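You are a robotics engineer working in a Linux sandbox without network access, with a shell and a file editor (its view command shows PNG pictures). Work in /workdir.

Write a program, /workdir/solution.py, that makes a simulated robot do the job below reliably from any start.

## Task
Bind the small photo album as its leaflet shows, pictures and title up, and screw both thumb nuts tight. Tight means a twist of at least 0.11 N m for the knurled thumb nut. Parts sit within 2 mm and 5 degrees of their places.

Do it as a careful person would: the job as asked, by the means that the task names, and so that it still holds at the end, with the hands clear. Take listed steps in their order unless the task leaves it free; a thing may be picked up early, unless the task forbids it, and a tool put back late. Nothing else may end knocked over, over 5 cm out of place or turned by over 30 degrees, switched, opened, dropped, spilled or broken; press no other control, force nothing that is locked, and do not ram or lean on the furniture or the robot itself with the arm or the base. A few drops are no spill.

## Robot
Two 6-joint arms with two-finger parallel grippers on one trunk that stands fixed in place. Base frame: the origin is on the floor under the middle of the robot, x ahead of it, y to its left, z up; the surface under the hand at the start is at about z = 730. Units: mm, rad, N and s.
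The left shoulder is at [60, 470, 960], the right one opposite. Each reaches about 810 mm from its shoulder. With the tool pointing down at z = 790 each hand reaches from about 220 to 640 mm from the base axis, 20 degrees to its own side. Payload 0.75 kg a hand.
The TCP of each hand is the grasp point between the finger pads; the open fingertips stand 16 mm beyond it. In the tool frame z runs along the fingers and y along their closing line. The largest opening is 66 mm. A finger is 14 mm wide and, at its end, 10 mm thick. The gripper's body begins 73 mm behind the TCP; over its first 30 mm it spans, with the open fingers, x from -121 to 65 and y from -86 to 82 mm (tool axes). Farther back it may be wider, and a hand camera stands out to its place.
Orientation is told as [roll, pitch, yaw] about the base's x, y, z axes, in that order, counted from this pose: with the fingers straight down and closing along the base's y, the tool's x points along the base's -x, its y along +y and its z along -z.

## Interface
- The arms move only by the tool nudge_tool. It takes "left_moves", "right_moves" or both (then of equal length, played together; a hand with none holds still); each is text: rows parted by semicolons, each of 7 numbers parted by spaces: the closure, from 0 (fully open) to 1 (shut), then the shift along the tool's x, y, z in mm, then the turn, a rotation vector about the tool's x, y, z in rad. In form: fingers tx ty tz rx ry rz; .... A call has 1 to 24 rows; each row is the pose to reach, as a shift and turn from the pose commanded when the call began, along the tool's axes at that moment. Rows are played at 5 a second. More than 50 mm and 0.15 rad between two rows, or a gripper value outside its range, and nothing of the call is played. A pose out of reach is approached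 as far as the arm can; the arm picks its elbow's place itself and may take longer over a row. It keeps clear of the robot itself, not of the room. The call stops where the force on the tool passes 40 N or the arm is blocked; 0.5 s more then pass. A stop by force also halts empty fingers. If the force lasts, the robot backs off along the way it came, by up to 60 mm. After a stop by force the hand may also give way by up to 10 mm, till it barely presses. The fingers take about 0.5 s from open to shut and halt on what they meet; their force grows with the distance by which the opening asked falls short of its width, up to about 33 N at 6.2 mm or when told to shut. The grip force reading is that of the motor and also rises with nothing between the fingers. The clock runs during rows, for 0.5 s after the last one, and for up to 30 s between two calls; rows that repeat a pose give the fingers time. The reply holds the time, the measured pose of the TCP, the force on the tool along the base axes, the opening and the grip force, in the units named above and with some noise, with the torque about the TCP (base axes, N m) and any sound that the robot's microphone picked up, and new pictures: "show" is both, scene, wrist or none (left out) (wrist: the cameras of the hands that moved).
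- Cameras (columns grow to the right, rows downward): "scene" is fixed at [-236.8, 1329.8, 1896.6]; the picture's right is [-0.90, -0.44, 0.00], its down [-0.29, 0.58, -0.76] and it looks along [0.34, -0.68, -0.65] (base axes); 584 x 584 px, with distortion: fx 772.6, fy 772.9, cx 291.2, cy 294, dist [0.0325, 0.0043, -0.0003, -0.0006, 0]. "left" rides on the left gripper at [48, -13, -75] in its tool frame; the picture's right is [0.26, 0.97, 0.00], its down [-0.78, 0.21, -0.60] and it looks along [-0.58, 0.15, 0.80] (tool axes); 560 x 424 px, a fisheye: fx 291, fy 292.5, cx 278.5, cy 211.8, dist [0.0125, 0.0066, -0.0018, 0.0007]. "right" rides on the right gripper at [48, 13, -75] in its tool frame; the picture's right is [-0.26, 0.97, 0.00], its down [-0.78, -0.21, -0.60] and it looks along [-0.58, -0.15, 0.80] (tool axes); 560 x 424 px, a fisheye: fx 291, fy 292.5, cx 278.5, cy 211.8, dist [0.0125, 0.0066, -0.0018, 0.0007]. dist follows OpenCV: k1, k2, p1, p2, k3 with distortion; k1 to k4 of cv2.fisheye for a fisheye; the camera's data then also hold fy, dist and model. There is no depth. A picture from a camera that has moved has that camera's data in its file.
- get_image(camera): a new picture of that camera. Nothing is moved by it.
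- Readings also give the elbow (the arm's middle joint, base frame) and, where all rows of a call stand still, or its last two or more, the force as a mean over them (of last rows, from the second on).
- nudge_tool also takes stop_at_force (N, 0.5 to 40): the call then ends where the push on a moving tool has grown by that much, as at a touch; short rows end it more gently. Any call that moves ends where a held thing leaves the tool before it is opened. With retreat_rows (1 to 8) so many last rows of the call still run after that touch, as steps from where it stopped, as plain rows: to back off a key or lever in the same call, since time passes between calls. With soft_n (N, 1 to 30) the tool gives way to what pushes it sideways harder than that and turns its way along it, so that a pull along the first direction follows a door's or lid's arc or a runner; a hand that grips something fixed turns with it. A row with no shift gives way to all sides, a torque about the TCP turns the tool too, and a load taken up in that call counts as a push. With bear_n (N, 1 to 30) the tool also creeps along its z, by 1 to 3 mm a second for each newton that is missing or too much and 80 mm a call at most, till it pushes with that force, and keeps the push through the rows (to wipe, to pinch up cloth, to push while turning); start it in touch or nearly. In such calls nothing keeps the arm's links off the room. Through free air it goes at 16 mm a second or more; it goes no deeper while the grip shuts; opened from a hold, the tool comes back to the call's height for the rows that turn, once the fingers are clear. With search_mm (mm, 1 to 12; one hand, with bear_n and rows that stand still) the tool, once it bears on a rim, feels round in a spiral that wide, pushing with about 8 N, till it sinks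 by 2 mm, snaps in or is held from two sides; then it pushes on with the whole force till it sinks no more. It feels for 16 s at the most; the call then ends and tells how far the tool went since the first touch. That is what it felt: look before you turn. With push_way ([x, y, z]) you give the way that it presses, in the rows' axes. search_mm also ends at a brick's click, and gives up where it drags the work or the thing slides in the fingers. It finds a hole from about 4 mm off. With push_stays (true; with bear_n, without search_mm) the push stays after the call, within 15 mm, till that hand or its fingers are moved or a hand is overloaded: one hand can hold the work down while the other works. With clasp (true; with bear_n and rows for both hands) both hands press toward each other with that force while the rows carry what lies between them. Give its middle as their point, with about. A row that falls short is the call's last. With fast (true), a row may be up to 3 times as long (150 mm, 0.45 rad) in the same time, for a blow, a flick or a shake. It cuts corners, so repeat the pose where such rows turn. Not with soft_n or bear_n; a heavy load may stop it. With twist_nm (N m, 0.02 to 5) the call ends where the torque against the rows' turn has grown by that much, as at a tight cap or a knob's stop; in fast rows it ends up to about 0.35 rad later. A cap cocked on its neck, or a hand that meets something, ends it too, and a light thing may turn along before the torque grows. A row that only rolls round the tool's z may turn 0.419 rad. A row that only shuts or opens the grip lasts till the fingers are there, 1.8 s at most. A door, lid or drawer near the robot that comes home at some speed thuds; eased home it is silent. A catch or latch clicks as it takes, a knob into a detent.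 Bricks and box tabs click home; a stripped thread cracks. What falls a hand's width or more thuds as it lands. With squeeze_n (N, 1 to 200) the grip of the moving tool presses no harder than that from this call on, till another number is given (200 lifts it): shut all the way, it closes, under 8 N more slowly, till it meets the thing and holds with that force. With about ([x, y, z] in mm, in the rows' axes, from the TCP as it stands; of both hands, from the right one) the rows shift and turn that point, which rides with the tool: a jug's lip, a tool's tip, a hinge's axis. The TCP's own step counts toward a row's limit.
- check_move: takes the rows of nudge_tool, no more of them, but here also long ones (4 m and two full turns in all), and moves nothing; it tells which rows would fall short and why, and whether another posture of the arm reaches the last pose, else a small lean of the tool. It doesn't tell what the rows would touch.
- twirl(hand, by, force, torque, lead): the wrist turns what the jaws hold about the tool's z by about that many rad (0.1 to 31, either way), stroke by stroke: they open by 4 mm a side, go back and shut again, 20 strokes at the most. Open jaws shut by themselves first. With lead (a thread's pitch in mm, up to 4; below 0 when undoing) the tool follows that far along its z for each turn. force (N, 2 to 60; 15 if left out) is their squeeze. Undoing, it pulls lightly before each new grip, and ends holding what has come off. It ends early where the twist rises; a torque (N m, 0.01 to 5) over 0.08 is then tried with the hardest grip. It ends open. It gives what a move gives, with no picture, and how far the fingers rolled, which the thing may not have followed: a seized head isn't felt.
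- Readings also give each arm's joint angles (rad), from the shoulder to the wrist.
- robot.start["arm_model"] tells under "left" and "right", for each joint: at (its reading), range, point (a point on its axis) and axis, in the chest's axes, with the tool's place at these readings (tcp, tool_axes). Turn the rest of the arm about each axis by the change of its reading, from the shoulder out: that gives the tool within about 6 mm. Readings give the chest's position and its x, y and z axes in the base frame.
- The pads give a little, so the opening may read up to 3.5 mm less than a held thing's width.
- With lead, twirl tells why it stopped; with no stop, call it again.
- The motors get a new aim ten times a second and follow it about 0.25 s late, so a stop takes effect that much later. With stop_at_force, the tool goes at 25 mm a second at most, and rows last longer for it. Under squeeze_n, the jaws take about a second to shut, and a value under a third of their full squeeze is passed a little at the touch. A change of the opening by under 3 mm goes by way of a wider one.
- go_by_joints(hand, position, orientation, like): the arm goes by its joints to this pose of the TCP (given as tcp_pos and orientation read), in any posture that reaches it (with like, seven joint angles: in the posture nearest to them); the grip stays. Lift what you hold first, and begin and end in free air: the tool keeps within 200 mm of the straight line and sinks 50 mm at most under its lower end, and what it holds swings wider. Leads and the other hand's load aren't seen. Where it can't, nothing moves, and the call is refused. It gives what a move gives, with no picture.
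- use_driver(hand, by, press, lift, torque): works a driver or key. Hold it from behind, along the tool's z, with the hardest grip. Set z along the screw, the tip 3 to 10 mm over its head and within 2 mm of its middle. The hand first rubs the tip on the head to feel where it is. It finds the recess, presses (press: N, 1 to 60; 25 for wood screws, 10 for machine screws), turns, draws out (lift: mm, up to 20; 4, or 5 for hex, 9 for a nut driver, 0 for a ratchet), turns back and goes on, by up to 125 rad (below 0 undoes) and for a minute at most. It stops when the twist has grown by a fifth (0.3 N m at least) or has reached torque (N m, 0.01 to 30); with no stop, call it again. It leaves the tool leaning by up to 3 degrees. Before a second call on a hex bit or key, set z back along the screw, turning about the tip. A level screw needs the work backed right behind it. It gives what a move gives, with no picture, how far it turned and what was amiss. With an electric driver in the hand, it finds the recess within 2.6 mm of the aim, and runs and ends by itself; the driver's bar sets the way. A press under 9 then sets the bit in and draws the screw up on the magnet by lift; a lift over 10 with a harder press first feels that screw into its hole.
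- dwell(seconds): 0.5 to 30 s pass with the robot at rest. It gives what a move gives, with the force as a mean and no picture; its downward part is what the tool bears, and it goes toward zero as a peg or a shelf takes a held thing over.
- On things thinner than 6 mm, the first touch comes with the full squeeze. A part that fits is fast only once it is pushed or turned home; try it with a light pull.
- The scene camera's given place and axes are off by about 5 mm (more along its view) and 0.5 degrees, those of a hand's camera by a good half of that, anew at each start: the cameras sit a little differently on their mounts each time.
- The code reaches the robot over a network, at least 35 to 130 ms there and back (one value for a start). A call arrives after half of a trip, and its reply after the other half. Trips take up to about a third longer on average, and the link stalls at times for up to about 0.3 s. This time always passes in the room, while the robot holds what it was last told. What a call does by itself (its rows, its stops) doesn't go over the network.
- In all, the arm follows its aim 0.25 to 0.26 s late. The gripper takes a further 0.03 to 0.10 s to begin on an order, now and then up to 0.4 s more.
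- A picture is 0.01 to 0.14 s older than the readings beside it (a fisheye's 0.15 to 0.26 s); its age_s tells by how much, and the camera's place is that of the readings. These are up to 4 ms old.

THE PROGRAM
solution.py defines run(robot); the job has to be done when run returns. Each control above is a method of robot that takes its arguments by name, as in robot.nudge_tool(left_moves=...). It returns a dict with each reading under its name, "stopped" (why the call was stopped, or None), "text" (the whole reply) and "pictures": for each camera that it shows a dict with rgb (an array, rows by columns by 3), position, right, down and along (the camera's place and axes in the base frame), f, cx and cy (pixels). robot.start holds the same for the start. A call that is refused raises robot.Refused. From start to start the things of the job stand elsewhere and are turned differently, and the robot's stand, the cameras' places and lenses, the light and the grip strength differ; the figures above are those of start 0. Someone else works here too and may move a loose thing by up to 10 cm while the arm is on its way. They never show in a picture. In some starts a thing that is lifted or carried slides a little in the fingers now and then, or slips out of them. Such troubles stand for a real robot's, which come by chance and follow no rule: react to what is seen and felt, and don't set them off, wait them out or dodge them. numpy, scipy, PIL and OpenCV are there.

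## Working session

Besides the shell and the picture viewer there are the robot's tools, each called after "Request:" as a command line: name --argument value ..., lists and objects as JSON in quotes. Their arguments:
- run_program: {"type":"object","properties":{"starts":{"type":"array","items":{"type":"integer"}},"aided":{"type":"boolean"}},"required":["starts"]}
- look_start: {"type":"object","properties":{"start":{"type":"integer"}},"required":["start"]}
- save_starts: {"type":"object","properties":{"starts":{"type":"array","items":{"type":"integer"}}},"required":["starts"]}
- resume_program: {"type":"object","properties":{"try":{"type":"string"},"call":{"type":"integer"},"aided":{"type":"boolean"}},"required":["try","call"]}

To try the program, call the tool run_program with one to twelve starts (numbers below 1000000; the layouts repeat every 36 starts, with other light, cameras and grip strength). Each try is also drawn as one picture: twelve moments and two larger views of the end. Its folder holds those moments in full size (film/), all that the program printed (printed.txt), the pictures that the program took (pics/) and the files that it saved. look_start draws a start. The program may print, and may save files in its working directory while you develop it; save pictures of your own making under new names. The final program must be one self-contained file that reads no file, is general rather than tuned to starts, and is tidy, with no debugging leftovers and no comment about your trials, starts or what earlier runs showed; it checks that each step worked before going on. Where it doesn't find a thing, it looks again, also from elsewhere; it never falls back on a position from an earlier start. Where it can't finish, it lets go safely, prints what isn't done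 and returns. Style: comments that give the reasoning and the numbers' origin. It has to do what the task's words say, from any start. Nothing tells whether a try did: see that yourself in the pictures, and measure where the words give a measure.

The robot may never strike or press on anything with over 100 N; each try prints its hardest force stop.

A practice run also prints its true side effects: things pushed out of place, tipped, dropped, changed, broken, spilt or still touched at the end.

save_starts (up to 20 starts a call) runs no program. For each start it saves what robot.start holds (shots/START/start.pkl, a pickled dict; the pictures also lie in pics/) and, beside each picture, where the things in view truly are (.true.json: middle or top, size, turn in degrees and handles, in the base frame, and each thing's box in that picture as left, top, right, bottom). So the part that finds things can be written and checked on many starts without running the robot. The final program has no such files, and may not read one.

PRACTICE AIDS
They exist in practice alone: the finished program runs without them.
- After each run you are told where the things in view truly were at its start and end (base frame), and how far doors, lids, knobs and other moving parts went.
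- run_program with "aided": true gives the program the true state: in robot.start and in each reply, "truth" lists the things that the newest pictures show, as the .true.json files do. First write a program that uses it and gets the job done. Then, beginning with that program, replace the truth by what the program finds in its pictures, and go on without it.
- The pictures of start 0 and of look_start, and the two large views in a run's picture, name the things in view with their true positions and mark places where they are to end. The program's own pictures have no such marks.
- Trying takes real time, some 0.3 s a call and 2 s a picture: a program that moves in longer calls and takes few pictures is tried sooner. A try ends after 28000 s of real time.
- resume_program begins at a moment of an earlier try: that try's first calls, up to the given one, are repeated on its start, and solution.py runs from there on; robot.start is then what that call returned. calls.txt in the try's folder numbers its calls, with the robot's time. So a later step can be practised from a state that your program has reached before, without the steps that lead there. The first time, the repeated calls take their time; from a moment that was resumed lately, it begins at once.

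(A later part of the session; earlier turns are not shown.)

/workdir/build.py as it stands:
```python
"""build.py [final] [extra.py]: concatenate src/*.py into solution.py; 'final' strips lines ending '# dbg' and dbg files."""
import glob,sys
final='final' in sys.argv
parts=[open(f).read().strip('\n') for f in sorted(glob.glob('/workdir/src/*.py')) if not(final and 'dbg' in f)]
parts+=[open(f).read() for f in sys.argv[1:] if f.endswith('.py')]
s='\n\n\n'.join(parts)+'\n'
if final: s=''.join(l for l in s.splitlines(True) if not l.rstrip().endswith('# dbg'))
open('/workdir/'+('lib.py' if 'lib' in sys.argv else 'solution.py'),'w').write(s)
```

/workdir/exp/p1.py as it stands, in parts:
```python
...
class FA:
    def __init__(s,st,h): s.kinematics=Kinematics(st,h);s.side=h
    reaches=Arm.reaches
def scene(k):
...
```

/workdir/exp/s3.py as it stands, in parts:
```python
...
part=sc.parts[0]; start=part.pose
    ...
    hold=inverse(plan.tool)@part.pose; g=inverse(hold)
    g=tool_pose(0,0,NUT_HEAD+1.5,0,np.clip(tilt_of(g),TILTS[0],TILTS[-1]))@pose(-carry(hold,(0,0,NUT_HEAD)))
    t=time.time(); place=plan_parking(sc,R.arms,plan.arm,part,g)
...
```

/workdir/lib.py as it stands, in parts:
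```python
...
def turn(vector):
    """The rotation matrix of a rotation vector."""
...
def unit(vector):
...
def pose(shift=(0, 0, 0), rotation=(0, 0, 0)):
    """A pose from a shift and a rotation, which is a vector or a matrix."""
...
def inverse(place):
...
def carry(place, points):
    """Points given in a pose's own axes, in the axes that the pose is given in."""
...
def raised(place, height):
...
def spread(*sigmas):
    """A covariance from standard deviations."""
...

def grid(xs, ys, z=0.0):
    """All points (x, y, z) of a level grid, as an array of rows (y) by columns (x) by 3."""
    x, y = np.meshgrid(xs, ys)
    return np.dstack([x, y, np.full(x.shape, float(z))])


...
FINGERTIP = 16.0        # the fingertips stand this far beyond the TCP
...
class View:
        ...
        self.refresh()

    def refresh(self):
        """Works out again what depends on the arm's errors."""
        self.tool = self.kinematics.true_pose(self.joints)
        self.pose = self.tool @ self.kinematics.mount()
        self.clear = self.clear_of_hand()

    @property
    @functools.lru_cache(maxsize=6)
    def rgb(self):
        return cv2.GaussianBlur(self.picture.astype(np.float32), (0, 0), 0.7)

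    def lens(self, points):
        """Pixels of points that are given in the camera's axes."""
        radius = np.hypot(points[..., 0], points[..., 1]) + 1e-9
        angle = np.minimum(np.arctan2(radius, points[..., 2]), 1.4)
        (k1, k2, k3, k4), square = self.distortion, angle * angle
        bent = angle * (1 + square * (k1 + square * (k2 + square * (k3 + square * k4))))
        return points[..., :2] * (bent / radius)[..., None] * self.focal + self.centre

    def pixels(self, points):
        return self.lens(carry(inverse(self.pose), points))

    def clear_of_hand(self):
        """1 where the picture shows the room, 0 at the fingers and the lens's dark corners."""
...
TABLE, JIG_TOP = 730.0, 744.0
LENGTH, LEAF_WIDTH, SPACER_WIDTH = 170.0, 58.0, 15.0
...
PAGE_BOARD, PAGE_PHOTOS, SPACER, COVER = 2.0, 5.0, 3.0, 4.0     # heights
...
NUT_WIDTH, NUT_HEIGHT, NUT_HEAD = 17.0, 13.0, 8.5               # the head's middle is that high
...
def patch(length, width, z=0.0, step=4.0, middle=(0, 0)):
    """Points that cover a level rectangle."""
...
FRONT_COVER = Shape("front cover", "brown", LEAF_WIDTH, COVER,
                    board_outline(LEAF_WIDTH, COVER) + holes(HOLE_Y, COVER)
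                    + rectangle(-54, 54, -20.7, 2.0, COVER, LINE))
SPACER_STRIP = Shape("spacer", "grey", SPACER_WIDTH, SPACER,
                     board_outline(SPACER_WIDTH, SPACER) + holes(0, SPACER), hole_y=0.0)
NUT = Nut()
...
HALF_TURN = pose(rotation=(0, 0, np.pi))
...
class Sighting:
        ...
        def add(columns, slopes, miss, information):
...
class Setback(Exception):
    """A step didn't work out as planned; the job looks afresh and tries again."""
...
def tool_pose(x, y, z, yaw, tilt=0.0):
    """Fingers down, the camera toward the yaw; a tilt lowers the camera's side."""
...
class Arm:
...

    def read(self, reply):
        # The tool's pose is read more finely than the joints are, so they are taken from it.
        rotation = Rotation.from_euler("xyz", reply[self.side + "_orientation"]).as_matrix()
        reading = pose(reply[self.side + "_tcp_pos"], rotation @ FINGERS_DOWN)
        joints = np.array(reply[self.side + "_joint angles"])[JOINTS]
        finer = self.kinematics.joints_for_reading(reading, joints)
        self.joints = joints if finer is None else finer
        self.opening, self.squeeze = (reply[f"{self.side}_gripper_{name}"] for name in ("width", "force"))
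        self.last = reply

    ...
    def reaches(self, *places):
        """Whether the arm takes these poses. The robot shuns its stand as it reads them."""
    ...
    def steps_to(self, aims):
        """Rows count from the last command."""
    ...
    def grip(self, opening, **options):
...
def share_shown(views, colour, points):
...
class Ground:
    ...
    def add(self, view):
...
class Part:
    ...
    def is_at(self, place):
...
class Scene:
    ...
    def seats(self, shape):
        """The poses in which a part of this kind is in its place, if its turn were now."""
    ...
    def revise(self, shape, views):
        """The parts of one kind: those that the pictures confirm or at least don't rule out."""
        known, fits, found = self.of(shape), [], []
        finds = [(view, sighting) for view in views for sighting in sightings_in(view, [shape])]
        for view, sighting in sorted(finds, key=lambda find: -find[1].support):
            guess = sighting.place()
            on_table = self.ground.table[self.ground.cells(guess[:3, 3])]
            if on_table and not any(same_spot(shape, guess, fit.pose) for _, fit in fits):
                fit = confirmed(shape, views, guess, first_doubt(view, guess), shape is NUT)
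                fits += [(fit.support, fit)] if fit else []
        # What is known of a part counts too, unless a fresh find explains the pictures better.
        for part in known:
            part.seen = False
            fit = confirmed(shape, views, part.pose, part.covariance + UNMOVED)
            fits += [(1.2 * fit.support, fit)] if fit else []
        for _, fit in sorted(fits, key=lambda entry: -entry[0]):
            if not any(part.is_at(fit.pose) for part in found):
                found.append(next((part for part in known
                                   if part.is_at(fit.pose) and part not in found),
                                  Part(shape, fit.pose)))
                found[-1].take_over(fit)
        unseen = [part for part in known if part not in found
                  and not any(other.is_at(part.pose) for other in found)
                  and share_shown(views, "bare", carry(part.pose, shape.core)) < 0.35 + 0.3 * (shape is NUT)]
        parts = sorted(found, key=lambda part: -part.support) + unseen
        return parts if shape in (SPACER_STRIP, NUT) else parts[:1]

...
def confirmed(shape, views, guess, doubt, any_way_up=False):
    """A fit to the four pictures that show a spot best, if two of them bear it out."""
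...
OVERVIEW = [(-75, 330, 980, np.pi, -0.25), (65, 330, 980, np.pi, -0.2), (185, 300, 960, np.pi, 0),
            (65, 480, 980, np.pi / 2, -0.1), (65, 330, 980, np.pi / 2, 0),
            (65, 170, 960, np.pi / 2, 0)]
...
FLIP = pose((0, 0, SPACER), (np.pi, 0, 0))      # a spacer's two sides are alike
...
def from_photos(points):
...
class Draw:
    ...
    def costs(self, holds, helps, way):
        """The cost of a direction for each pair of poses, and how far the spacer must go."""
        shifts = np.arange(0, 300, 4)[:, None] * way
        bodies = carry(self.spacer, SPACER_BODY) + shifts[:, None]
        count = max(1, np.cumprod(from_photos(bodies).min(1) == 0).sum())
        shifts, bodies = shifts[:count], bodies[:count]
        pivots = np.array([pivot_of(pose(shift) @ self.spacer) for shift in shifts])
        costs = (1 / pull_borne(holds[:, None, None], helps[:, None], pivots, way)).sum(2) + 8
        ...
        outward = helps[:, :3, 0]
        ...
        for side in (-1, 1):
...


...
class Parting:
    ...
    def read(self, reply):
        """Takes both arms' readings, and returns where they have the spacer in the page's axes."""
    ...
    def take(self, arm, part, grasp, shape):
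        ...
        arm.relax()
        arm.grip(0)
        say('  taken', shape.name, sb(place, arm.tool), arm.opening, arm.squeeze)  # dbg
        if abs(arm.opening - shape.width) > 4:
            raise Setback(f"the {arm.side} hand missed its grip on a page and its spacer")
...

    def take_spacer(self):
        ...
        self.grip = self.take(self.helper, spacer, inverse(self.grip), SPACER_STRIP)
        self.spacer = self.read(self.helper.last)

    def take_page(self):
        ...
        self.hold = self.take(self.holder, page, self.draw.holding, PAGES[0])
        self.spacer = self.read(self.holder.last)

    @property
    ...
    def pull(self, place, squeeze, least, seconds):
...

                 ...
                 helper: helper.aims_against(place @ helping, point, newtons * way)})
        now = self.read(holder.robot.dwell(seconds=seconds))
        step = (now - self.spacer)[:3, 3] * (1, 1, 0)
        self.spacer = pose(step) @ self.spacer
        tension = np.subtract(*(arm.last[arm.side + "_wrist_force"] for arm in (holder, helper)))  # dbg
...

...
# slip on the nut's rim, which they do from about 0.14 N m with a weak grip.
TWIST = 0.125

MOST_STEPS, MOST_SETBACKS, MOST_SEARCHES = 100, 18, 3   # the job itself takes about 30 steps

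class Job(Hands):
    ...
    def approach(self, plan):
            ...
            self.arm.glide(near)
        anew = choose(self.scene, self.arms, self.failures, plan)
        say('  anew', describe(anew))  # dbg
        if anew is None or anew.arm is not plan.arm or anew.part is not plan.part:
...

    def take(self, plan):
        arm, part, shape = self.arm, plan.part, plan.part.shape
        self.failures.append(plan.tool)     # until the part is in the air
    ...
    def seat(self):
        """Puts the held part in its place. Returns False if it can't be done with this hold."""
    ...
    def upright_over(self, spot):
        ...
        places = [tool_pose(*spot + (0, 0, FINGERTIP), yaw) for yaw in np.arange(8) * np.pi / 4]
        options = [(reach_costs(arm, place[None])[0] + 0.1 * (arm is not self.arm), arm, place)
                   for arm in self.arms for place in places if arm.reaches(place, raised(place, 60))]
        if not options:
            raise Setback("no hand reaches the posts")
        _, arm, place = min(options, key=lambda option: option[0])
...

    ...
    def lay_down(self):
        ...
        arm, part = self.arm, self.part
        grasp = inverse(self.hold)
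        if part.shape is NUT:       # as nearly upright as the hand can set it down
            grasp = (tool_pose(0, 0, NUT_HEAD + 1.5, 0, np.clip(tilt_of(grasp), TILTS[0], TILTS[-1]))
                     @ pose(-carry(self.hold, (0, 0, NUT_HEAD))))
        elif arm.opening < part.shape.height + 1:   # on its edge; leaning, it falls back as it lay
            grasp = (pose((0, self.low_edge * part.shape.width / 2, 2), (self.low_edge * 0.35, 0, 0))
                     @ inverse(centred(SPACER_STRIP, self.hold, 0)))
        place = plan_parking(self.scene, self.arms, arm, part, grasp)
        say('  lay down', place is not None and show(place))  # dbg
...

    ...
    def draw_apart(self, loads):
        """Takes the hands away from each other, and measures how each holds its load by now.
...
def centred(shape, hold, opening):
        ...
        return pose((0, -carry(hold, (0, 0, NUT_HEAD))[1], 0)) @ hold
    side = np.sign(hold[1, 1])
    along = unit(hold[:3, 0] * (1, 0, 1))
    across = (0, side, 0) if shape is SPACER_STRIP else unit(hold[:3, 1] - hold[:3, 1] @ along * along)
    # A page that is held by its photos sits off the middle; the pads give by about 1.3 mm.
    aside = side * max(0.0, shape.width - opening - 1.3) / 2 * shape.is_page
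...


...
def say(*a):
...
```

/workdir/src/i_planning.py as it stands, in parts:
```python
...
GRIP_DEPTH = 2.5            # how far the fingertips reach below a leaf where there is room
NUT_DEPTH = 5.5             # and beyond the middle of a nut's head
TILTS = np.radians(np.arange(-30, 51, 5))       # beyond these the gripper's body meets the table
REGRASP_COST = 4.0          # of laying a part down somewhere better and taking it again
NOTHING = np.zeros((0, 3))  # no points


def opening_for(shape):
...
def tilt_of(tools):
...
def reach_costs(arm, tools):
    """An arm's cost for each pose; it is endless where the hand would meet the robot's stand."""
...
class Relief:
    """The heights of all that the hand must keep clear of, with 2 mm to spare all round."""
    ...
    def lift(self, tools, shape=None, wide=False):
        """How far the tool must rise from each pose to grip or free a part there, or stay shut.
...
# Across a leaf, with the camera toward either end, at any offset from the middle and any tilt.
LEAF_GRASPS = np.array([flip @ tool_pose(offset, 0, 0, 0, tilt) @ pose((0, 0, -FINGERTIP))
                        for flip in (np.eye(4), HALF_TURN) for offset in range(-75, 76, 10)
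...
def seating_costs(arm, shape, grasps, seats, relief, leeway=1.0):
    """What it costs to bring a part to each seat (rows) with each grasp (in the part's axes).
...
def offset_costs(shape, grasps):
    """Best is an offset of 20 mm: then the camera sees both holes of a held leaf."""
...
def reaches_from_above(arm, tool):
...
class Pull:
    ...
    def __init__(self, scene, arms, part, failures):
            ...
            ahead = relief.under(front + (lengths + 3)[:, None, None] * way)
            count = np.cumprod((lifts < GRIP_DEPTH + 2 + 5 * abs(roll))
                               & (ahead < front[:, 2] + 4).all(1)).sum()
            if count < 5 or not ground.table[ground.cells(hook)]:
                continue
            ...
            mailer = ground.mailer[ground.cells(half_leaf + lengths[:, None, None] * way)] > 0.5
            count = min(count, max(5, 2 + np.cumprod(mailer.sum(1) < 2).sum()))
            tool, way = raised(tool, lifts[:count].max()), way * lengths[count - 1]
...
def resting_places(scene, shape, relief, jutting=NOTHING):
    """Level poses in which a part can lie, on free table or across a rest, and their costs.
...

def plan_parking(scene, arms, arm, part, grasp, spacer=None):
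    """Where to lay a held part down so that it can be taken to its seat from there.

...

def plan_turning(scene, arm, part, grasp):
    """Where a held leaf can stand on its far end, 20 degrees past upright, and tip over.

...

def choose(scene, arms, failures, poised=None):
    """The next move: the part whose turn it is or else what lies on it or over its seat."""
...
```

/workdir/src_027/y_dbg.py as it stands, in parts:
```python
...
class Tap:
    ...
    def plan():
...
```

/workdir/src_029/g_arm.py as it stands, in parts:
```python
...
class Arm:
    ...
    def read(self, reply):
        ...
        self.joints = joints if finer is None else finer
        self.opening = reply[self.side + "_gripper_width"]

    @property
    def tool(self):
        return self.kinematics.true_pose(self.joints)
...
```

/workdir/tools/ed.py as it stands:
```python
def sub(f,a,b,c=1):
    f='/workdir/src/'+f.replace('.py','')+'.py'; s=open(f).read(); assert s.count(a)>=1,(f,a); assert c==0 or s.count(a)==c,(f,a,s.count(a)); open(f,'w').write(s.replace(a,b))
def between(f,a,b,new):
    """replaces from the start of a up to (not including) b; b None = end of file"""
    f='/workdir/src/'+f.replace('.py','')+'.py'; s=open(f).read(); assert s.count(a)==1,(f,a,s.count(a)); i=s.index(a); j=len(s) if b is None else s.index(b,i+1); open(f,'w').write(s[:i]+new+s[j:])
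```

```bash
cd /workdir; PYTHONPATH=tools python - <<'EOF'
from ed import *
between('i_planning','def plan_parking(','def plan_turning(','''def costs_to_seat(scene, arms, shape, relief, places):
    """What it will cost to take a part from each of these places to its seat."""
    # The grasps that would do, reckoned with the fingertips as low as the part's underside.
    grasps = np.array([flip @ tool_pose(offset, 0, 7 * abs(np.sin(tilt)), 0, tilt) @ TIPS_TO_TOOL
                       for flip in (np.eye(4), HALF_TURN) for tilt in TILTS[2:-2:2]
                       for offset in ((0,) if shape is NUT else (20, 40))])
    costs = [reach_costs(arm, places[:, None] @ grasps) + offset_costs(shape, grasps)
             + seating_costs(arm, shape, grasps, scene.seats(shape), relief)[0].min(0)
             for arm in arms]
    return np.min(costs, (0, 2), initial=2 * REGRASP_COST)


def costs_to_right(arms, relief, places, yaw):
    """What it will cost to stand up a nut that lies at each place, its head toward a yaw.

    That takes the utmost tilt, and room to spare, since the nut may roll toward the stand.
    """
    tools = places @ tool_pose(0, 0, NUT_DEPTH, yaw, TILTS[-1]) @ TIPS_TO_TOOL
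    reach = np.min([reach_costs(arm, pose((-30, 0, 0)) @ tools) for arm in arms], 0)
    return np.minimum(reach + relief.lift(tools, NUT) / 3, 2 * REGRASP_COST)


def plan_parking(scene, arms, arm, part, grasp, spacer=None, falls=None):
    """Where to lay a held part down so that it is easy to go on from there.

    `grasp` is the tool's pose in the part's axes and `spacer` that of a spacer by which it hangs.
    A nut may be bound to fall over, toward the yaw `falls`. Returns the pose in which to let go.
    """
    shape, relief = part.shape, Relief(scene, part)
    held, jutting = (shape, NOTHING) if spacer is None else (
        SPACER_STRIP, carry(spacer, patch(LENGTH + 10, SPACER_WIDTH + 10, step=12)))
    places, costs = resting_places(scene, shape, relief, jutting)
    costs += reach_costs(arm, places @ grasp)
    order = np.argsort(costs)[:min(4000, np.isfinite(costs).sum())]
    places, costs = places[order], costs[order]
    costs += (costs_to_seat(scene, arms, shape, relief, places) if falls is None
              else costs_to_right(arms, relief, places, falls))
    lifts = relief.lift(places @ grasp, held)
    for i in np.argsort(costs + lifts / 8)[:400]:
        place = raised(places[i], lifts[i])
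        if reaches_from_above(arm, place @ grasp):
            return place
    return None


''')
sub('i_planning','''NOTHING = np.zeros((0, 3))  # no points
''','''NOTHING = np.zeros((0, 3))  # no points
TIPS_TO_TOOL = pose((0, 0, -FINGERTIP))
''')
sub('i_planning','tool_pose(offset, 0, 0, 0, tilt) @ pose((0, 0, -FINGERTIP))','tool_pose(offset, 0, 0, 0, tilt) @ TIPS_TO_TOOL')
sub('k_job','''        grasp = inverse(self.hold)
        if part.shape is NUT:       # as nearly upright as the hand can set it down
            grasp = (tool_pose(0, 0, NUT_HEAD + 1.5, 0, np.clip(tilt_of(grasp), TILTS[0], TILTS[-1]))
                     @ pose(-carry(self.hold, (0, 0, NUT_HEAD))))
''','''        grasp, falls = inverse(self.hold), None
        if part.shape is NUT:       # as nearly upright as the hand can set it down
            tilt = np.clip(tilt_of(grasp), TILTS[0], TILTS[-1])
            if abs(tilt_of(grasp) - tilt) > 0.48:       # its foot is too narrow for more
                falls = np.pi * (tilt > 0)
            grasp = (tool_pose(0, 0, NUT_HEAD + 1.5, 0, tilt)
                     @ pose(-carry(self.hold, (0, 0, NUT_HEAD))))
''')
sub('k_job','place = plan_parking(self.scene, self.arms, arm, part, grasp)','place = plan_parking(self.scene, self.arms, arm, part, grasp, falls=falls)')
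EOF
python build.py lib; cd exp; python - <<'EOF'
s=open('s3.py').read()
s=s.replace("    g=tool_pose(0,0,NUT_HEAD+1.5","    tl=np.clip(tilt_of(g),TILTS[0],TILTS[-1]); falls=np.pi*(tl>0) if abs(tilt_of(g)-tl)>.48 else None\n    g=tool_pose(0,0,NUT_HEAD+1.5").replace("part,g)","part,g,falls=falls)")
open('s3.py','w').write(s)
EOF
python s3.py | tail -8| cut -c1-400
```

```text
0 r24 t10 -> [ 472. -136.  -45.] lean 50 (0.3s) r8 t-30 -> [280. -52. -30.] lean 10 (0.3s) l0 t5
45 r8 t50 -> [280. -52. 150.] lean 10 (0.4s) l0 t5
90 r8 t-30 -> [280. -52. -30.] lean 10 (0.4s) l0 t5
135 r8 t-30 -> [280. -52. -30.] lean 10 (0.4s) l0 t5
180 r14 t-10 -> [ 472. -136.  135.] lean 30 (0.4s) r4 t-0 -> [ 268.  -40. -165.] lean 0 (0.4s) l0 t5
225 r10 t45 -> [280. -52. 150.] lean 15 (0.4s) l0 t5
270 r8 t50 -> [280. -52. 150.] lean 10 (0.4s) l0 t5
315 r16 t35 -> [280. -52. 150.] lean 25 (0.4s) l0 t5
```

```bash
cd /workdir; cat build.py; python build.py lib; awk 'length>100 && !/# dbg/ {print FILENAME": "FNR": "$0}' src/[a-k]*.py; cat exp/w6.py; (cd exp; timeout 400 python w6.py 2>&1 | tail -30 | cut -c1-200)
```

```text
"""build.py [final] [extra.py]: concatenate src/*.py into solution.py; 'final' strips lines ending '# dbg' and dbg files."""
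import glob,sys
final='final' in sys.argv
parts=[open(f).read().strip('\n') for f in sorted(glob.glob('/workdir/src/*.py')) if not(final and 'dbg' in f)]
parts+=[open(f).read() for f in sys.argv[1:] if f.endswith('.py')]
s='\n\n\n'.join(parts)+'\n'
if final: s=''.join(l for l in s.splitlines(True) if not l.rstrip().endswith('# dbg'))
open('/workdir/'+('lib.py' if 'lib' in sys.argv else 'solution.py'),'w').write(s)
src/e_fitting.py: 222:     if fit.support < (8 if shape is NUT else 25) or fit.share < (0.25 if shape is SPACER_STRIP else 0.35):
src/g_arm.py: 10: STIFFNESS = np.array([155, 230, 330, 68, 160, 15]) * 1000.0     # N mm for each rad of lead, measured
src/g_arm.py: 75:         self.opening, self.squeeze = (reply[f"{self.side}_gripper_{name}"] for name in ("width", "force"))
src/g_arm.py: 128:         """Commands the joints' aims. A call takes 24 rows, and their turns are under a half turn."""
src/g_arm.py: 130:             count = np.cumprod([np.linalg.norm(step[3:]) < 3 for step in self.steps_to(aims[:24])]).sum()
src/h_scene.py: 341:                   and share_shown(views, "bare", carry(part.pose, shape.core)) < 0.35 + 0.3 * (shape is NUT)]
src/j_survey.py: 100:         stations = [(x, y, z - 40, yaw + 0.5 * (-1) ** attempt, tilt) for x, y, z, yaw, tilt in OVERVIEW]
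src/k_job.py: 244:         fit = confirmed(part.shape, views, part.pose, spread(2, 2, 3, 0.04, 0.04, 0.02), part.shape is NUT)
src/k_job.py: 270:                    for arm in self.arms for place in places if arm.reaches(place, raised(place, 60))]
src/k_job.py: 299:             grasp = (pose((0, self.low_edge * part.shape.width / 2, 2), (self.low_edge * 0.35, 0, 0))
src/k_job.py: 374:                     self.draw_apart({holder: (self.part, self.hold), helper: (spacer, parting.grip)})
src/k_job.py: 523:     across = (0, side, 0) if shape is SPACER_STRIP else unit(hold[:3, 1] - hold[:3, 1] @ along * along)
import sys; sys.path.insert(0,'/workdir/exp')
from mock import *
lib.peek=lambda p:None
Mock.dwell=lambda s,seconds:s.reply()
old=Mock.reply
def reply(s):
    r=old(s); r.update(left_gripper_force=33,right_gripper_force=33,left_wrist_force=np.zeros(3),right_wrist_force=np.zeros(3)); return r
Mock.reply=reply; Mock.last_time=0
lib.say=lambda *a: print(*a) if 'trim' not in a[0] and 'taken' not in a[0] else None
for k in lib.KNOWN:
  for hs,f in ((0,0),(1,1)):
    R=Run('029_start33'); M=Mock(R); c,x,y,yaw=lib.KNOWN[k]
    j=Job.__new__(Job); j.arms=R.arms; j.scene=R.scene; j.waiting=None; j.scene.jig[1,3]=100; j.low_edge=1
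    for a in j.arms: a.park()
    j.arm=a=j.arms[hs]; M.held={a.side:57,j.arms[1-hs].side:14}
    pg=Part(PAGES[c],flat_pose(400,100-200*hs,746,1.+hs+np.pi*f)); w=flat_pose(x,y,0.5,np.radians(yaw)); sp=Part(SPACER_STRIP,pg.pose@w)
    h=Draw(w).holding@pose(rotation=(0,0,np.pi*f)); j.part=pg; j.hold=inverse(raised(h,8)); j.measure_hold=lambda:None
    a.travel(raised(pg.pose@h,50)); a.grip(0); j.get_clear=j.recover=lambda:None
    print(k,hs,f,end=' ')
    try: j.unwedge(sp,w); print(M.n)
    except Setback as e: print('FAIL',e)
  pull [161.3  35.8  10.2  73.9] 0 46 F 8 [0. 0. 0.] 57 14
41
27 0 0   parting [493.2 158.  953.5 -90.  -15.   -0. ] [-51.   21.    0.5   0.   -0.   38. ] way [-1.  0.  0.] 28 H [24.  0.] B [-109.3  -24.6]
  pull [-146.6   44.8   23.9   42.8] 0 62 F 20 [0. 0. 0.] 57 14
34
27 1 1   parting [ 363.5  162.   918.7  -90.    15.  -180. ] [-51.   21.    0.5   0.   -0.   38. ] way [-1.  0.  0.] 28 H [24.  0.] B [-109.3  -24.6]
  pull [-116.6    7.6   16.5   40. ] 0 14 F 14 [0. 0. 0.] 57 14
  pull [-156.7    2.5   11.7   40.4] 0 34 F 9 [0. 0. 0.] 57 14
38
28 0 0   parting [485.6  78.  962.8 -90.  -45.   -0. ] [-11.  -56.    0.5   0.   -0.  -37. ] way [ 0.5 -0.9  0. ] 36 H [12.  0.] B [ 24.1 -82.5]
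  pull [ 20.7 -96.5   3.9 -35.5] 0 12 F 11 [0. 0. 0.] 57 14
  pull [  58.5 -143.     5.6  -36. ] 0 59 F 13 [0. 0. 0.] 57 14
38
28 1 1   parting [367.5 162.  913.9 -90.   -0.  180. ] [-11.  -56.    0.5   0.   -0.  -37. ] way [ 0.5 -0.9  0. ] 36 H [12.  0.] B [ 24.1 -82.5]
  pull [ 16.  -99.2  -1.4 -29.2] 0 15 F 10 [0. 0. 0.] 57 14
  pull [  48.1 -135.7    0.5  -28.7] 0 51 F 11 [0. 0. 0.] 57 14
36
32 0 0   parting [398.7 158.  963.  -90.   45.    0. ] [  2.   41.    0.5   0.   -0.  -42. ] way [-0.7  0.7  0. ] 44 H [54.  0.] B [-23.3  63.8]
  pull [-44.9 118.3  21.4 -40.3] 0 49 F 20 [0. 0. 0.] 57 14
34
32 1 1   parting [ 440.6  162.   974.2  -90.    75.  -180. ] [  2.   41.    0.5   0.   -0.  -42. ] way [-0.7  0.7  0. ] 44 H [54.  0.] B [-23.3  63.8]
  pull [-66.3 101.1  25.5 -40.6] 0 30 F 20 [0. 0. 0.] 57 14
  pull [-126.9  162.    31.7  -45. ] 0 91 F 19 [0. 0. 0.] 57 14
38
33 0 0   parting [413.5 158.  898.1  90.   45.  180. ] [ 9.  73.   0.5  0.  -0.  54. ] way [0.7 0.7 0. ] 16 H [-54.   0.] B [11.4 76.2]
  pull [ 78.6 117.9  21.   57.1] 0 35 F 20 [0. 0. 0.] 57 14
35
33 1 1   parting [440.9  82.  964.2  45.  -90.   45. ] [ 9.  73.   0.5  0.  -0.  54. ] way [0.7 0.7 0. ] 16 H [-54.   0.] B [11.4 76.2]
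  pull [ 43.1 131.    2.   61.7] 0 49 F 20 [0. 0. 0.] 57 14
37
```

```bash
cd /workdir; cat src/e_fitting.py src/f_calibration.py
```

```text
# ------------------------------------------------------------------ fitting a shape to pictures

class Edges:
    """The places in one picture where a shape's edges may be, near where a pose puts them."""

    def __init__(self, view, shape, place, covariance):
        self.view = view
        points, outward, along, usable = shape.edges_from(carry(inverse(place), view.pose[:3, 3]))
        to_camera = inverse(view.pose) @ place
        pixels, beside, beyond = (view.lens(carry(to_camera, points + way))
                                  for way in (0, 0.1 * along, 0.1 * outward))
        normals = (beside - pixels)[:, ::-1] * (1, -1)
        normals *= (np.sign(((beyond - pixels) * normals).sum(1))
                    / (np.linalg.norm(normals, axis=1) + 1e-9))[:, None]
        usable &= sample(view.clear, pixels[None])[0] > 0
        self.index = np.flatnonzero(usable)
        self.points, self.normals = points[usable], normals[usable]
        self.reach = 2.0
        self.found, self.strength = np.zeros((2, len(self.points), 3))
        # How far each edge moves across its line with a step of the pose.
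        steps = np.vstack([np.zeros(3), np.eye(3) * 0.01])[:, None]
        across = (view.lens(carry(to_camera, self.points + steps)) * self.normals).sum(2)
        shifts = (across[1:] - across[0]).T / 0.01
        self.slopes = np.hstack([shifts, np.cross(self.points, shifts)])
        if usable.any():
            sigma = np.sqrt(((self.slopes @ covariance) * self.slopes).sum(1))
            self.search(shape, pixels[usable], shape.looks[usable], np.minimum(2 + 2.2 * sigma, 30))

    def search(self, shape, pixels, looks, reaches):
        """Keeps the three best edges on the line across each point."""
        self.reach = np.percentile(reaches, 80)
        offsets = np.arange(-np.ceil(reaches.max()) - 3, np.ceil(reaches.max()) + 3.1, 0.5)
        lines = pixels[:, None] + offsets[:, None] * self.normals[:, None]
        aside = 1.2 * self.normals[:, None, ::-1] * (1, -1)
        rgb, own = (sum(sample(image, lines + k * aside) for k in (-1, 0, 1)) / 3
                    for image in (self.view.rgb, self.view.colour(shape.colour)))
        rgb /= self.view.level

        def at(values, shift):
            return values[:, 6 + shift:len(offsets) - 6 + shift]

        red, green, blue = cv2.split(rgb)
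        white, light = np.minimum(np.minimum(red, green), blue), (red + green + blue) / 3
        signal = np.choose(looks.astype(int)[:, None], [
            np.sqrt(sum((at(tone, 1) - at(tone, -1)) ** 2 for tone in (red, green, blue))),
            2 * (at(white, 1) - at(white, -1)),
            2 * at(light, 0) - at(light, 3) - at(light, -3),
            (at(own, -2) - at(own, 2)) / 3])
        inside = np.maximum(at(own, -3), at(own, -5))
        ends = inside * (1 - np.minimum(at(own, 4), at(own, 6)))
        gate = np.choose(looks.astype(int)[:, None], [
            ends,
            np.clip((at(white, 3) - 0.9) / 0.3, 0, 1) * np.clip(3 * inside, 0.3, 1),
            np.minimum(at(own, 6), at(own, -6)) / 2 + 0.5,
            ends])
        clear = sample(self.view.clear, lines) > 0
        score = np.clip(signal / 0.12, 0, 1) * gate * at(clear, 2) * at(clear, -2)
        score *= np.abs(at(offsets[None], 0)) <= reaches[:, None]
        score = score[:, 1:-1] * ((signal[:, 1:-1] >= signal[:, :-2])
                                  & (signal[:, 1:-1] > signal[:, 2:]))
        best = np.argsort(-score, axis=1)[:, :3]
        self.strength = np.take_along_axis(score, best, 1)
        self.found = offsets[6] + 0.5 * peak_places(signal, best + 1)

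    def match(self, step, scale):
        """After a step of the pose: for each point, the likeliest edge's distance and weight."""
        misses = self.found - (self.slopes @ step)[:, None]
        weights = self.strength / (1 + (misses / scale) ** 2) ** 2
        rows, best = np.arange(len(misses)), weights.argmax(1)
        return misses[rows, best], weights[rows, best]


class Fit:
    """The pose that best lays a shape's edges on those of some pictures, given a first guess.

    `support` counts the edge points that were found and `share` is their part of those in view.
    Steps and covariances are along the part's own axes.
    """

    def __init__(self, shape, views, guess, covariance):
        self.shape, self.views, self.pose = shape, views, guess
        prior, doubt = np.linalg.inv(covariance), covariance
        for done in (1, 2, 3):
            self.edges = [Edges(view, shape, self.pose, doubt) for view in views]
            gone, step = step_between(guess, self.pose), np.zeros(6)
            # Far edges count at first; then the scale narrows to a pixel.
            for scale in np.geomspace(max(e.reach for e in self.edges) * 0.8, 1.2, 7):
                self.information, pull = np.zeros((6, 6)), np.zeros(6)
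                for edges in self.edges:
                    misses, weights = edges.match(step, scale)
                    weighted = edges.slopes.T * weights / max(scale / 2, 1) ** 2
                    self.information += weighted @ edges.slopes
                    pull += weighted @ misses
                self.covariance = np.linalg.inv(self.information + prior)
                step = step + self.covariance @ (pull - prior @ (gone + step))
            self.pose = stepped(self.pose, step)
            self.weights = [edges.match(step, 1.8)[1] for edges in self.edges]
            self.support = sum(weights.sum() for weights in self.weights)
            self.share = self.support / max(1, sum(map(len, self.weights)))
            if self.share < 0.15:
                break
            doubt = 2 * self.covariance + covariance * 0.1 ** done

    def share_of(self, chosen):
        """The share that was found of some of the shape's points, and how many were in view."""
        weights = np.concatenate([w[chosen[e.index]] for w, e in zip(self.weights, self.edges)])
        return weights.sum() / max(1, len(weights)), len(weights)


class Plan:
    """A picture redrawn as seen from straight above, on a level plane, 2 mm to a cell."""

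    CELL = 2.0

    def __init__(self, view, height):
        eye = view.pose[:3, 3]
        reach = 1.6 * (eye[2] - height)     # to about 60 degrees off the plumb line
        span = np.arange(-reach, reach, self.CELL)
        self.view, self.spots = view, grid(span + eye[0], span + eye[1], height)
        self.pixels = np.float32(view.pixels(self.spots))
        self.seen = np.float32(sample(view.clear, self.pixels) > 0)
        self.bare = self.colour("bare")

    def colour(self, name):
        return sample(self.view.colour(name), self.pixels) * self.seen

    def bars(self, colour, width, most):
        """Poses of the likeliest bars of this colour and width and of the leaves' length.

        Bare table counts against a bar; what is hidden or covered by other parts counts neither
        way, and the same colour beside or beyond it counts against it.
        """
        own = self.colour(colour)
        layers = np.dstack([own - self.bare, own])
        steps = (5.0, 2.0 if width < 30 else 3.0)
        size = (round(LENGTH / steps[0]) | 1, round(width / steps[1]) - 1 | 1)
        peaks = []
        marked = cv2.blur(own, (5, 5)) > 0.7
        for turned, place_of in turned_maps(layers, marked, self.spots, steps, (26, 8), 5):
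            fill, near, far = (box_sum(turned[..., k], (size[0] + 2 * a, size[1] + 2 * b))
                               for k, a, b in ((0, 0, 0), (1, 1, 1), (1, 3, 4)))
            score = (fill - 1.2 * (far - near)) * steps[0] * steps[1] / (LENGTH * width)
            tops = (score > 0.22) & (score >= cv2.dilate(score, np.ones((5, 15))))
            peaks += [(score[y, x], place_of(x, y)) for y, x in np.argwhere(tops)]
        chosen = []
        for _, bar in sorted(peaks, key=lambda peak: -peak[0]):
            if len(chosen) < most and not any(overlap(bar, other, width) > 0.6 for other in chosen):
                chosen.append(bar)
        return chosen

    def dots(self, colour):
        """Poses of the spots of this colour that are about as large as a thumb nut."""
        own = self.colour(colour)
        score = cv2.GaussianBlur(own, (0, 0), 2) - cv2.blur(own, (19, 19))
        tops = (score > 0.5) & (score >= cv2.dilate(score, np.ones((11, 11))))
        return [pose(spot) for spot in self.spots[tops][:6]]


def box_sum(image, size):
    return cv2.boxFilter(image, -1, size, normalize=False, borderType=cv2.BORDER_CONSTANT)


def turned_maps(image, marked, spots, steps, margin, degrees):
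    """The marked part of a map, redrawn at each yaw with cells of the given two sizes in mm.

    With each drawing comes a function that tells the pose of one of its cells.
    """
    marks = np.argwhere(marked)[:, ::-1]
    if len(marks) < 40:
        return
    cell = spots[0, 1, 0] - spots[0, 0, 0]
    image = cv2.blur(image, (2, 2), anchor=(0, 0))
    for yaw in np.radians(np.arange(0, 180, degrees)):
        axes = turn((0, 0, yaw))[:2, :2] * steps / cell
        cells = marks @ np.linalg.inv(axes).T
        low, high = cells.min(0) - margin, cells.max(0) + margin
        warp = np.column_stack([axes, axes @ low])

        def place_of(x, y, warp=warp, yaw=yaw):
            return flat_pose(*(spots[0, 0] + np.r_[warp @ (x, y, 1) + 0.5, 0] * cell), yaw)

        yield cv2.warpAffine(image, warp, tuple(np.int32(high - low).tolist()),
                             flags=cv2.INTER_LINEAR | cv2.WARP_INVERSE_MAP), place_of


def overlap(place, other, width):
    """The share of a bar's middle line that runs within another bar, seen from above."""
    line = carry(place, np.linspace(-LENGTH / 2, LENGTH / 2, 18)[:, None] * (1, 0, 0))
    line = (line - other[:3, 3]) @ turn((0, 0, yaw_of(other)))
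    return np.mean((abs(line[:, 0]) < LENGTH / 2 + 30) & (abs(line[:, 1]) < 0.6 * width))


HALF_TURN = pose(rotation=(0, 0, np.pi))


def first_doubt(view, place):
    """How far a part may be from a guess made on a level plane: mostly along the line of sight."""
    sight = carry(inverse(place), view.pose[:3, 3])
    sight = np.r_[sight / sight[2], 0, 0, 0]
    return spread(4, 2, 1, 0.12, 0.1, 0.03) + np.outer(sight, sight) * 9 ** 2


def find_in_view(shape, plan):
    """The fits of a kind of part that one picture bears out, the best first."""
    if shape is NUT:
        marks = [raised(dot, NUT_HEIGHT - NUT_HEAD) for dot in plan.dots(shape.colour)]
    elif shape.is_page:
        # The photos break up a page's colour, so it is found by the plain strip with the holes.
        marks = [bar @ flip @ pose((0, -18.5, 0)) for bar in plan.bars(shape.colour, 21, 2)
                 for flip in (np.eye(4), HALF_TURN)]
    else:
        marks = plan.bars(shape.colour, shape.width, 6 if shape is SPACER_STRIP else 3)
        marks += [bar @ HALF_TURN for bar in marks if shape is not SPACER_STRIP]
    guesses = [raised(mark, -shape.thickness) for mark in marks]
    fits = [Fit(shape, [plan.view], guess, first_doubt(plan.view, guess)) for guess in guesses]
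    return sorted(filter(believable, fits), key=lambda fit: -fit.support)


def believable(fit):
    """Whether enough of a shape's edges were found, and those that tell it from look-alikes."""
    shape = fit.shape
    if fit.support < (8 if shape is NUT else 25) or fit.share < (0.25 if shape is SPACER_STRIP else 0.35):
        return False
    if shape.is_page or shape is FRONT_COVER:
        share, count = fit.share_of(shape.looks != OUTLINE)
        return share > 0.3 and count >= 10
    return True


def fit_nut(views, guess):
    """Tries a nut upright, on its side and on its head; upright wins unless it fits worse."""
    middle = carry(guess, (0, 0, NUT_HEAD))
    ways = [(0, 0), (0, np.pi)] + [(yaw, np.pi / 2) for yaw in np.arange(8) * np.pi / 4]
    fits = [Fit(NUT, views, flat_pose(*middle, yaw) @ pose(rotation=(0, tip, 0))
                @ pose((0, 0, -NUT_HEAD)), spread(4, 4, 4, 0.12, 0.12, 0.01)) for yaw, tip in ways]
    return max(fits, key=lambda fit: fit.support * (1.1 if fit is fits[0] else 1))
# --------------------------------------------------------------------------------- calibration

# What the error model leaves unexplained between one posture and another.
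POSTURE_DOUBT = spread(0.3, 0.3, 0.3, 0.002, 0.002, 0.002)


class Sighting:
    """A resting part's pose relative to the camera in one picture."""

    def __init__(self, fit):
        view = fit.views[0]
        self.key, self.kinematics, self.joints = fit.shape, view.kinematics, view.joints
        self.relative, self.support = inverse(view.pose) @ fit.pose, fit.support
        self.information = fit.information @ np.linalg.inv(np.eye(6)
                                                           + POSTURE_DOUBT @ fit.information)

    def place(self, errors=None):
        return self.kinematics.camera_pose(self.joints, errors) @ self.relative


def calibrate(priors, sightings):
    """Sets the arms' errors so that all sightings of each part agree; returns the parts' poses.

    `priors` gives each arm's kinematics its expected errors and their information matrix.
    The back cover lies level in its jig, which ties the result to the table.
    """
    places = {}
    for sighting in sorted(sightings, key=lambda s: np.trace(s.information[:3, :3])):
        places[sighting.key] = sighting.place()
    count = len(ERROR_USUAL)
    slots = {arm: count * i + np.arange(count) for i, arm in enumerate(priors)}
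    slots.update({key: count * len(priors) + 6 * i + np.arange(6) for i, key in enumerate(places)})
    for tolerance in (100, 40, 15, 8, 4, 3, 3):
        size = count * len(priors) + 6 * len(places)
        normal, pull = np.eye(size) * 1e-4, np.zeros(size)

        def add(columns, slopes, miss, information):
            normal[np.ix_(columns, columns)] += slopes.T @ information @ slopes
            pull[columns] -= slopes.T @ information @ miss

        for arm, (expected, information) in priors.items():
            add(slots[arm], np.eye(count), arm.errors - expected, information)
        if BACK_COVER in places:
            jig = places[BACK_COVER]
            slopes = np.zeros((3, 6))
            slopes[0, 2], slopes[1, 4], slopes[2, 3] = 1, -1, 1
            add(slots[BACK_COVER], slopes, np.array([jig[2, 3] - JIG_TOP, jig[2, 0], jig[2, 1]]),
                np.linalg.inv(spread(1.0, 0.002, 0.002)))
        nudged = {}
        for sighting in sightings:
            arm, joints = sighting.kinematics, sighting.joints
            if id(joints) not in nudged:
                nudged[id(joints)] = [arm.camera_pose(joints, arm.errors + nudge)
                                      for nudge in np.diag(ERROR_SIGMA) * 1e-3]
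            seen = sighting.place()
            changes = inverse(seen) @ np.array(nudged[id(joints)]) @ sighting.relative
            slopes = np.hstack([changes[:, :3, 3], changes[:, [2, 0, 1], [1, 2, 0]]]).T
            miss = step_between(places[sighting.key], seen)
            sighting.misfit = np.sqrt(max(0, miss @ sighting.information @ miss))
            add(np.r_[slots[arm], slots[sighting.key]],
                np.hstack([slopes / (ERROR_SIGMA * 1e-3), -np.eye(6)]), miss,
                sighting.information / (1 + (sighting.misfit / tolerance) ** 2) ** 2)
        step = np.linalg.solve(normal, pull)
        for arm in priors:
            arm.errors = arm.errors + step[slots[arm]]
        places = {key: stepped(place, step[slots[key]]) for key, place in places.items()}
    return places
```

```bash
cd /workdir; PYTHONPATH=tools python - <<'EOF'
from ed import *
sub('e_fitting','''    shape = fit.shape
    if fit.support < (8 if shape is NUT else 25) or fit.share < (0.25 if shape is SPACER_STRIP else 0.35):
        return False
''','''    shape = fit.shape
    support, share = {NUT: (8, 0.35), SPACER_STRIP: (25, 0.25)}.get(shape, (25, 0.35))
    if fit.support < support or fit.share < share:
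        return False
''')
sub('g_arm','''STIFFNESS = np.array([155, 230, 330, 68, 160, 15]) * 1000.0     # N mm for each rad of lead, measured''',
'''STIFFNESS = np.array([155, 230, 330, 68, 160, 15]) * 1000.0     # measured; N mm for a rad of lead''')
sub('g_arm','''        self.opening, self.squeeze = (reply[f"{self.side}_gripper_{name}"] for name in ("width", "force"))
        self.last = reply
''','''        self.opening = reply[self.side + "_gripper_width"]
        self.squeeze = reply[self.side + "_gripper_force"]
        self.last = reply  # dbg
''')
sub('g_arm','''        """Commands the joints' aims. A call takes 24 rows, and their turns are under a half turn."""
        while len(aims):
            count = np.cumprod([np.linalg.norm(step[3:]) < 3 for step in self.steps_to(aims[:24])]).sum()
''','''        """Commands the joints' aims. A call takes 24 rows, each of them under a half turn."""
        while len(aims):
            count = leading([np.linalg.norm(step[3:]) < 3 for step in self.steps_to(aims[:24])])
''')
sub('a_geometry','''def grid(xs, ys''','''def leading(truths):
    """How many are true before the first that is false."""
    return np.cumprod(truths).sum()


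def grid(xs, ys''')
sub('i_planning','''            count = np.cumprod((lifts < GRIP_DEPTH + 2 + 5 * abs(roll))
                               & (ahead < front[:, 2] + 4).all(1)).sum()
''','''            count = leading((lifts < GRIP_DEPTH + 2 + 5 * abs(roll))
                            & (ahead < front[:, 2] + 4).all(1))
''')
sub('i_planning','np.cumprod(mailer.sum(1) < 2).sum()','leading(mailer.sum(1) < 2)')
sub('jj_parting','np.cumprod(from_photos(bodies).min(1) == 0).sum()','leading(from_photos(bodies).min(1) == 0)')
sub('jj_parting','''        self.spacer = self.read(self.helper.last)
''','''        self.spacer = self.spacer_as_held
''')
sub('jj_parting','''        self.spacer = self.read(self.holder.last)
''','''        self.spacer = self.spacer_as_held
''')
sub('jj_parting','''    def read(self, reply):
        """Takes both arms' readings, and returns where they have the spacer in the page's axes."""
        self.holder.read(reply)
        self.helper.read(reply)
        return inverse(self.page) @ self.helper.tool @ self.grip @ FLIP
''','''    @property
    def spacer_as_held(self):
        """Where both arms' readings have the spacer, in the page's axes."""
        return inverse(self.page) @ self.helper.tool @ self.grip @ FLIP

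    def wait(self, seconds):
        reply = self.holder.robot.dwell(seconds=seconds)
        self.holder.read(reply)
        self.helper.read(reply)
''')
sub('jj_parting','''        now = self.read(holder.robot.dwell(seconds=seconds))
        step = (now - self.spacer)[:3, 3] * (1, 1, 0)
''','''        self.wait(seconds)
        now = self.spacer_as_held  # dbg
        step = (self.spacer_as_held - self.spacer)[:3, 3] * (1, 1, 0)
''')
sub('jj_parting','''        arm.grip(0)
        say('  taken', shape.name''','''        arm.grip(0)
        self.wait(0.5)
        say('  taken', shape.name''')
sub('h_scene','''        unseen = [part for part in known if part not in found
                  and not any(other.is_at(part.pose) for other in found)
                  and share_shown(views, "bare", carry(part.pose, shape.core)) < 0.35 + 0.3 * (shape is NUT)]
''','''        gone = 0.65 if shape is NUT else 0.35       # the share of bare wood that rules a part out
        unseen = [part for part in known if part not in found
                  and not any(other.is_at(part.pose) for other in found)
                  and share_shown(views, "bare", carry(part.pose, shape.core)) < gone]
''')
sub('j_survey','''        stations = [(x, y, z - 40, yaw + 0.5 * (-1) ** attempt, tilt) for x, y, z, yaw, tilt in OVERVIEW]
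''','''        stations = [np.add(station, (0, 0, -40, 0.5 * (-1) ** attempt, 0)) for station in OVERVIEW]
''')
sub('k_job','''        fit = confirmed(part.shape, views, part.pose, spread(2, 2, 3, 0.04, 0.04, 0.02), part.shape is NUT)
''','''        fit = confirmed(part.shape, views, part.pose, JUST_PLACED)
''')
sub('k_job','''TWIST = 0.125
''','''TWIST = 0.125
JUST_PLACED = spread(2, 2, 3, 0.04, 0.04, 0.02)     # how far from its seat a leaf is sought
''')
sub('k_job','''        options = [(reach_costs(arm, place[None])[0] + 0.1 * (arm is not self.arm), arm, place)
                   for arm in self.arms for place in places if arm.reaches(place, raised(place, 60))]
''','''        options = [(reach_costs(arm, place[None])[0] + 0.1 * (arm is not self.arm), arm, place)
                   for arm, place in itertools.product(self.arms, places)
                   if arm.reaches(place, raised(place, 60))]
''')
sub('k_job','''            grasp = (pose((0, self.low_edge * part.shape.width / 2, 2), (self.low_edge * 0.35, 0, 0))
''','''            side = self.low_edge
            grasp = (pose((0, side * part.shape.width / 2, 2), (side * 0.35, 0, 0))
''')
sub('k_job','''                    self.draw_apart({holder: (self.part, self.hold), helper: (spacer, parting.grip)})
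''','''                    self.draw_apart({holder: (self.part, self.hold),
                                     helper: (spacer, parting.grip)})
''')
sub('k_job','''    side = np.sign(hold[1, 1])
    along = unit(hold[:3, 0] * (1, 0, 1))
    across = (0, side, 0) if shape is SPACER_STRIP else unit(hold[:3, 1] - hold[:3, 1] @ along * along)
''','''    along, across, side = unit(hold[:3, 0] * (1, 0, 1)), hold[:3, 1], np.sign(hold[1, 1])
    across = (0, side, 0) if shape is SPACER_STRIP else unit(across - across @ along * along)
''')
sub('k_job','''        anew = choose(self.scene, self.arms, self.failures, plan)
''','''        if self.scene.next_shape is NUT and plan.part.pose[2, 3] > JIG_TOP + 20:
            self.check_album(views)
        anew = choose(self.scene, self.arms, self.failures, plan)
''')
sub('k_job','''    def take(self, plan):
''','''    def check_album(self, views):
        """A nut that is as high as the cover is loose only if the album still lies in its jig."""
        seat = raised(self.scene.jig, self.scene.stack_height - COVER)
        fit = confirmed(FRONT_COVER, views, seat, JUST_PLACED)
        if fit is None or np.linalg.norm((fit.pose - seat)[:2, 3]) > 4:
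            raise Setback("the album has left its jig")

    def take(self, plan):
''')
EOF
grep -n "inspect(" src/*.py; grep -n "\.last\b" src/[a-k]*.py | grep -v "# dbg"; python build.py lib; awk 'length>100 && !/# dbg/ {print FILENAME": "FNR": "$0}' src/[a-k]*.py; (cd exp; timeout 400 python w6.py 2>&1 | grep -v "  pull" | tail -30 | cut -c1-160)
```

```text
src/k_job.py:206:                self.inspect(self.let_go(seat))
src/k_job.py:249:    def inspect(self, part):
19 0 0   parting [380.6  78.  921.6  90.   15.  180. ] [-68.   45.    0.5   0.   -0.  -70. ] way [-0.5  0.9  0. ] 56 H [-12.   0.] B [-71.1  53.5]
37
19 1 1   parting [438.4  82.  979.4  90.  -75.    0. ] [-68.   45.    0.5   0.   -0.  -70. ] way [-0.5  0.9  0. ] 56 H [-12.   0.] B [-71.1  53.5]
41
20 0 0   parting [382.2  -2.  912.4 -90.  -15.   -0. ] [ 54.  -11.    0.5   0.   -0.  -63. ] way [1. 0. 0.] 48 H [-18.   0.] B [ 76.2 -54.7]
41
20 1 1   parting [ 476.3   82.   951.4  -90.    30.  -180. ] [ 54.  -11.    0.5   0.   -0.  -63. ] way [1. 0. 0.] 48 H [-18.   0.] B [ 76.2 -54.7]
40
24 0 0   parting [474.7 158.  961.2  90.   30.  180. ] [59.   8.   0.5  0.  -0.  70. ] way [1. 0. 0.] 44 H [-18.   0.] B [74.  49.3]
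39
24 1 1   parting [376.3 162.  920.5  90.  -15.    0. ] [59.   8.   0.5  0.  -0.  70. ] way [1. 0. 0.] 44 H [-18.   0.] B [74.  49.3]
43
27 0 0   parting [493.2 158.  953.5 -90.  -15.   -0. ] [-51.   21.    0.5   0.   -0.   38. ] way [-1.  0.  0.] 28 H [24.  0.] B [-109.3  -24.6]
36
27 1 1   parting [ 363.5  162.   918.7  -90.    15.  -180. ] [-51.   21.    0.5   0.   -0.   38. ] way [-1.  0.  0.] 28 H [24.  0.] B [-109.3  -24.6]
40
28 0 0   parting [485.6  78.  962.8 -90.  -45.   -0. ] [-11.  -56.    0.5   0.   -0.  -37. ] way [ 0.5 -0.9  0. ] 36 H [12.  0.] B [ 24.1 -82.5]
40
28 1 1   parting [367.5 162.  913.9 -90.   -0.  180. ] [-11.  -56.    0.5   0.   -0.  -37. ] way [ 0.5 -0.9  0. ] 36 H [12.  0.] B [ 24.1 -82.5]
38
32 0 0   parting [398.7 158.  963.  -90.   45.    0. ] [  2.   41.    0.5   0.   -0.  -42. ] way [-0.7  0.7  0. ] 44 H [54.  0.] B [-23.3  63.8]
36
32 1 1   parting [ 440.6  162.   974.2  -90.    75.  -180. ] [  2.   41.    0.5   0.   -0.  -42. ] way [-0.7  0.7  0. ] 44 H [54.  0.] B [-23.3  63.8]
40
33 0 0   parting [413.5 158.  898.1  90.   45.  180. ] [ 9.  73.   0.5  0.  -0.  54. ] way [0.7 0.7 0. ] 16 H [-54.   0.] B [11.4 76.2]
37
33 1 1   parting [440.9  82.  964.2  45.  -90.   45. ] [ 9.  73.   0.5  0.  -0.  54. ] way [0.7 0.7 0. ] 16 H [-54.   0.] B [11.4 76.2]
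39
```

```bash
cd /workdir/exp; sed -i 's/        s.kinematics=Kinematics(st,h);s.side=h/XX/' p1.py; time NB=1 timeout 550 python p1.py 7 8 9 17 18 21 25 31 3 11 2>&1 | cut -c1-330
```

```text
7 blL3/0 spL3/-15 (orR4/10^2) orR3/-10 (B:yeL0/10^2) (spL4/30^16) spL1/15 yeL0/5 (PULLl7 90 o45) (PULLl7 90 o-0) spL1/15 grL1/0 spL3/-15 frL1/-5 thL0/-5 thL1/15
8 blL0/0 spL0/0 orR0/0 (B:yeL0/0^16) spL1/10 yeL0/0 (PULLl10 90 o58) (spL6/30^16) spL0/-10 grR0/0 (PULLl7 90 o-0) spL0/5 frL2/5 thR0/-5 thR0/10
/workdir/lib.py:30: RuntimeWarning: invalid value encountered in divide
  return vector / np.linalg.norm(vector, axis=-1, keepdims=True)
/workdir/lib.py:1571: RuntimeWarning: invalid value encountered in cast
  index = np.clip(np.int32((points[..., :2] - self.CORNER) / self.CELL), 0, self.SIZE - 1)
9 blL1/10 spL1/5 orR0/0 spL1/10 yeL2/-10 spL2/15 grL0/0 (PULLl10 90 o0) sp!NOGRASP[nan nan nan] frL1/5 thR0/-5 thL2/-15
17 blL0/-5 (B:yeL0/40^16) spL2/20 (B:thR0/4^0) orR1/0 spL2/20 yeL0/-5 (spL4/-30^16) spL0/-5 grL1/0 (PULLl7 90 o-0) spL1/20 frL0/-5 thL0/5 thL0/5
18 blL0/5 spL1/10 orR0/0 (spL5/40^16) spL0/-10 yeL0/-5 spL0/5 grR1/5 spL0/10 frL2/15 thR0/-5 thL6/35
21 blL4/5 spL1/15 (orR4/10^2) orL2/10 spL4/25 yeL1/5 (spL4/-20^16) spL0/0 grL1/0 (PULLl7 90 o2) spL2/20 frL0/0 thL0/0 thL1/10
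25 blL0/0 spL1/15 (B:thR0/-13^0) orR0/0 (PULLr7 90 o75) spR4/5 yeL1/10 (PULLl8 90 o75) (PULLl8 90 o0) spL3/-15 (grR4/30^16) grR1/0 sp!NOGRASP[nan nan nan] frL1/5 thL0/0 thR1/20
31 blL0/5 spL0/0 orR0/10 spL1/15 yeL3/-20 spL1/20 grL1/0 (PULLl9 90 o-47) spL2/20 frL0/0 thR0/5 thR3/30
3 blL0/-5 spL1/-10 orR1/5 spL2/-15 yeL0/0 spL0/10 grR2/-15 (spL4/40^16) spL0/0 frL2/10 thL1/10 thR2/25
11 blL1/15 spL1/15 orR2/0 spL1/15 yeL0/5 spL1/5 grL2/-25 spL2/-20 frL0/0 thL1/10 thL2/25
real	1m9.491s
user	1m5.584s
sys	0m2.792s
```

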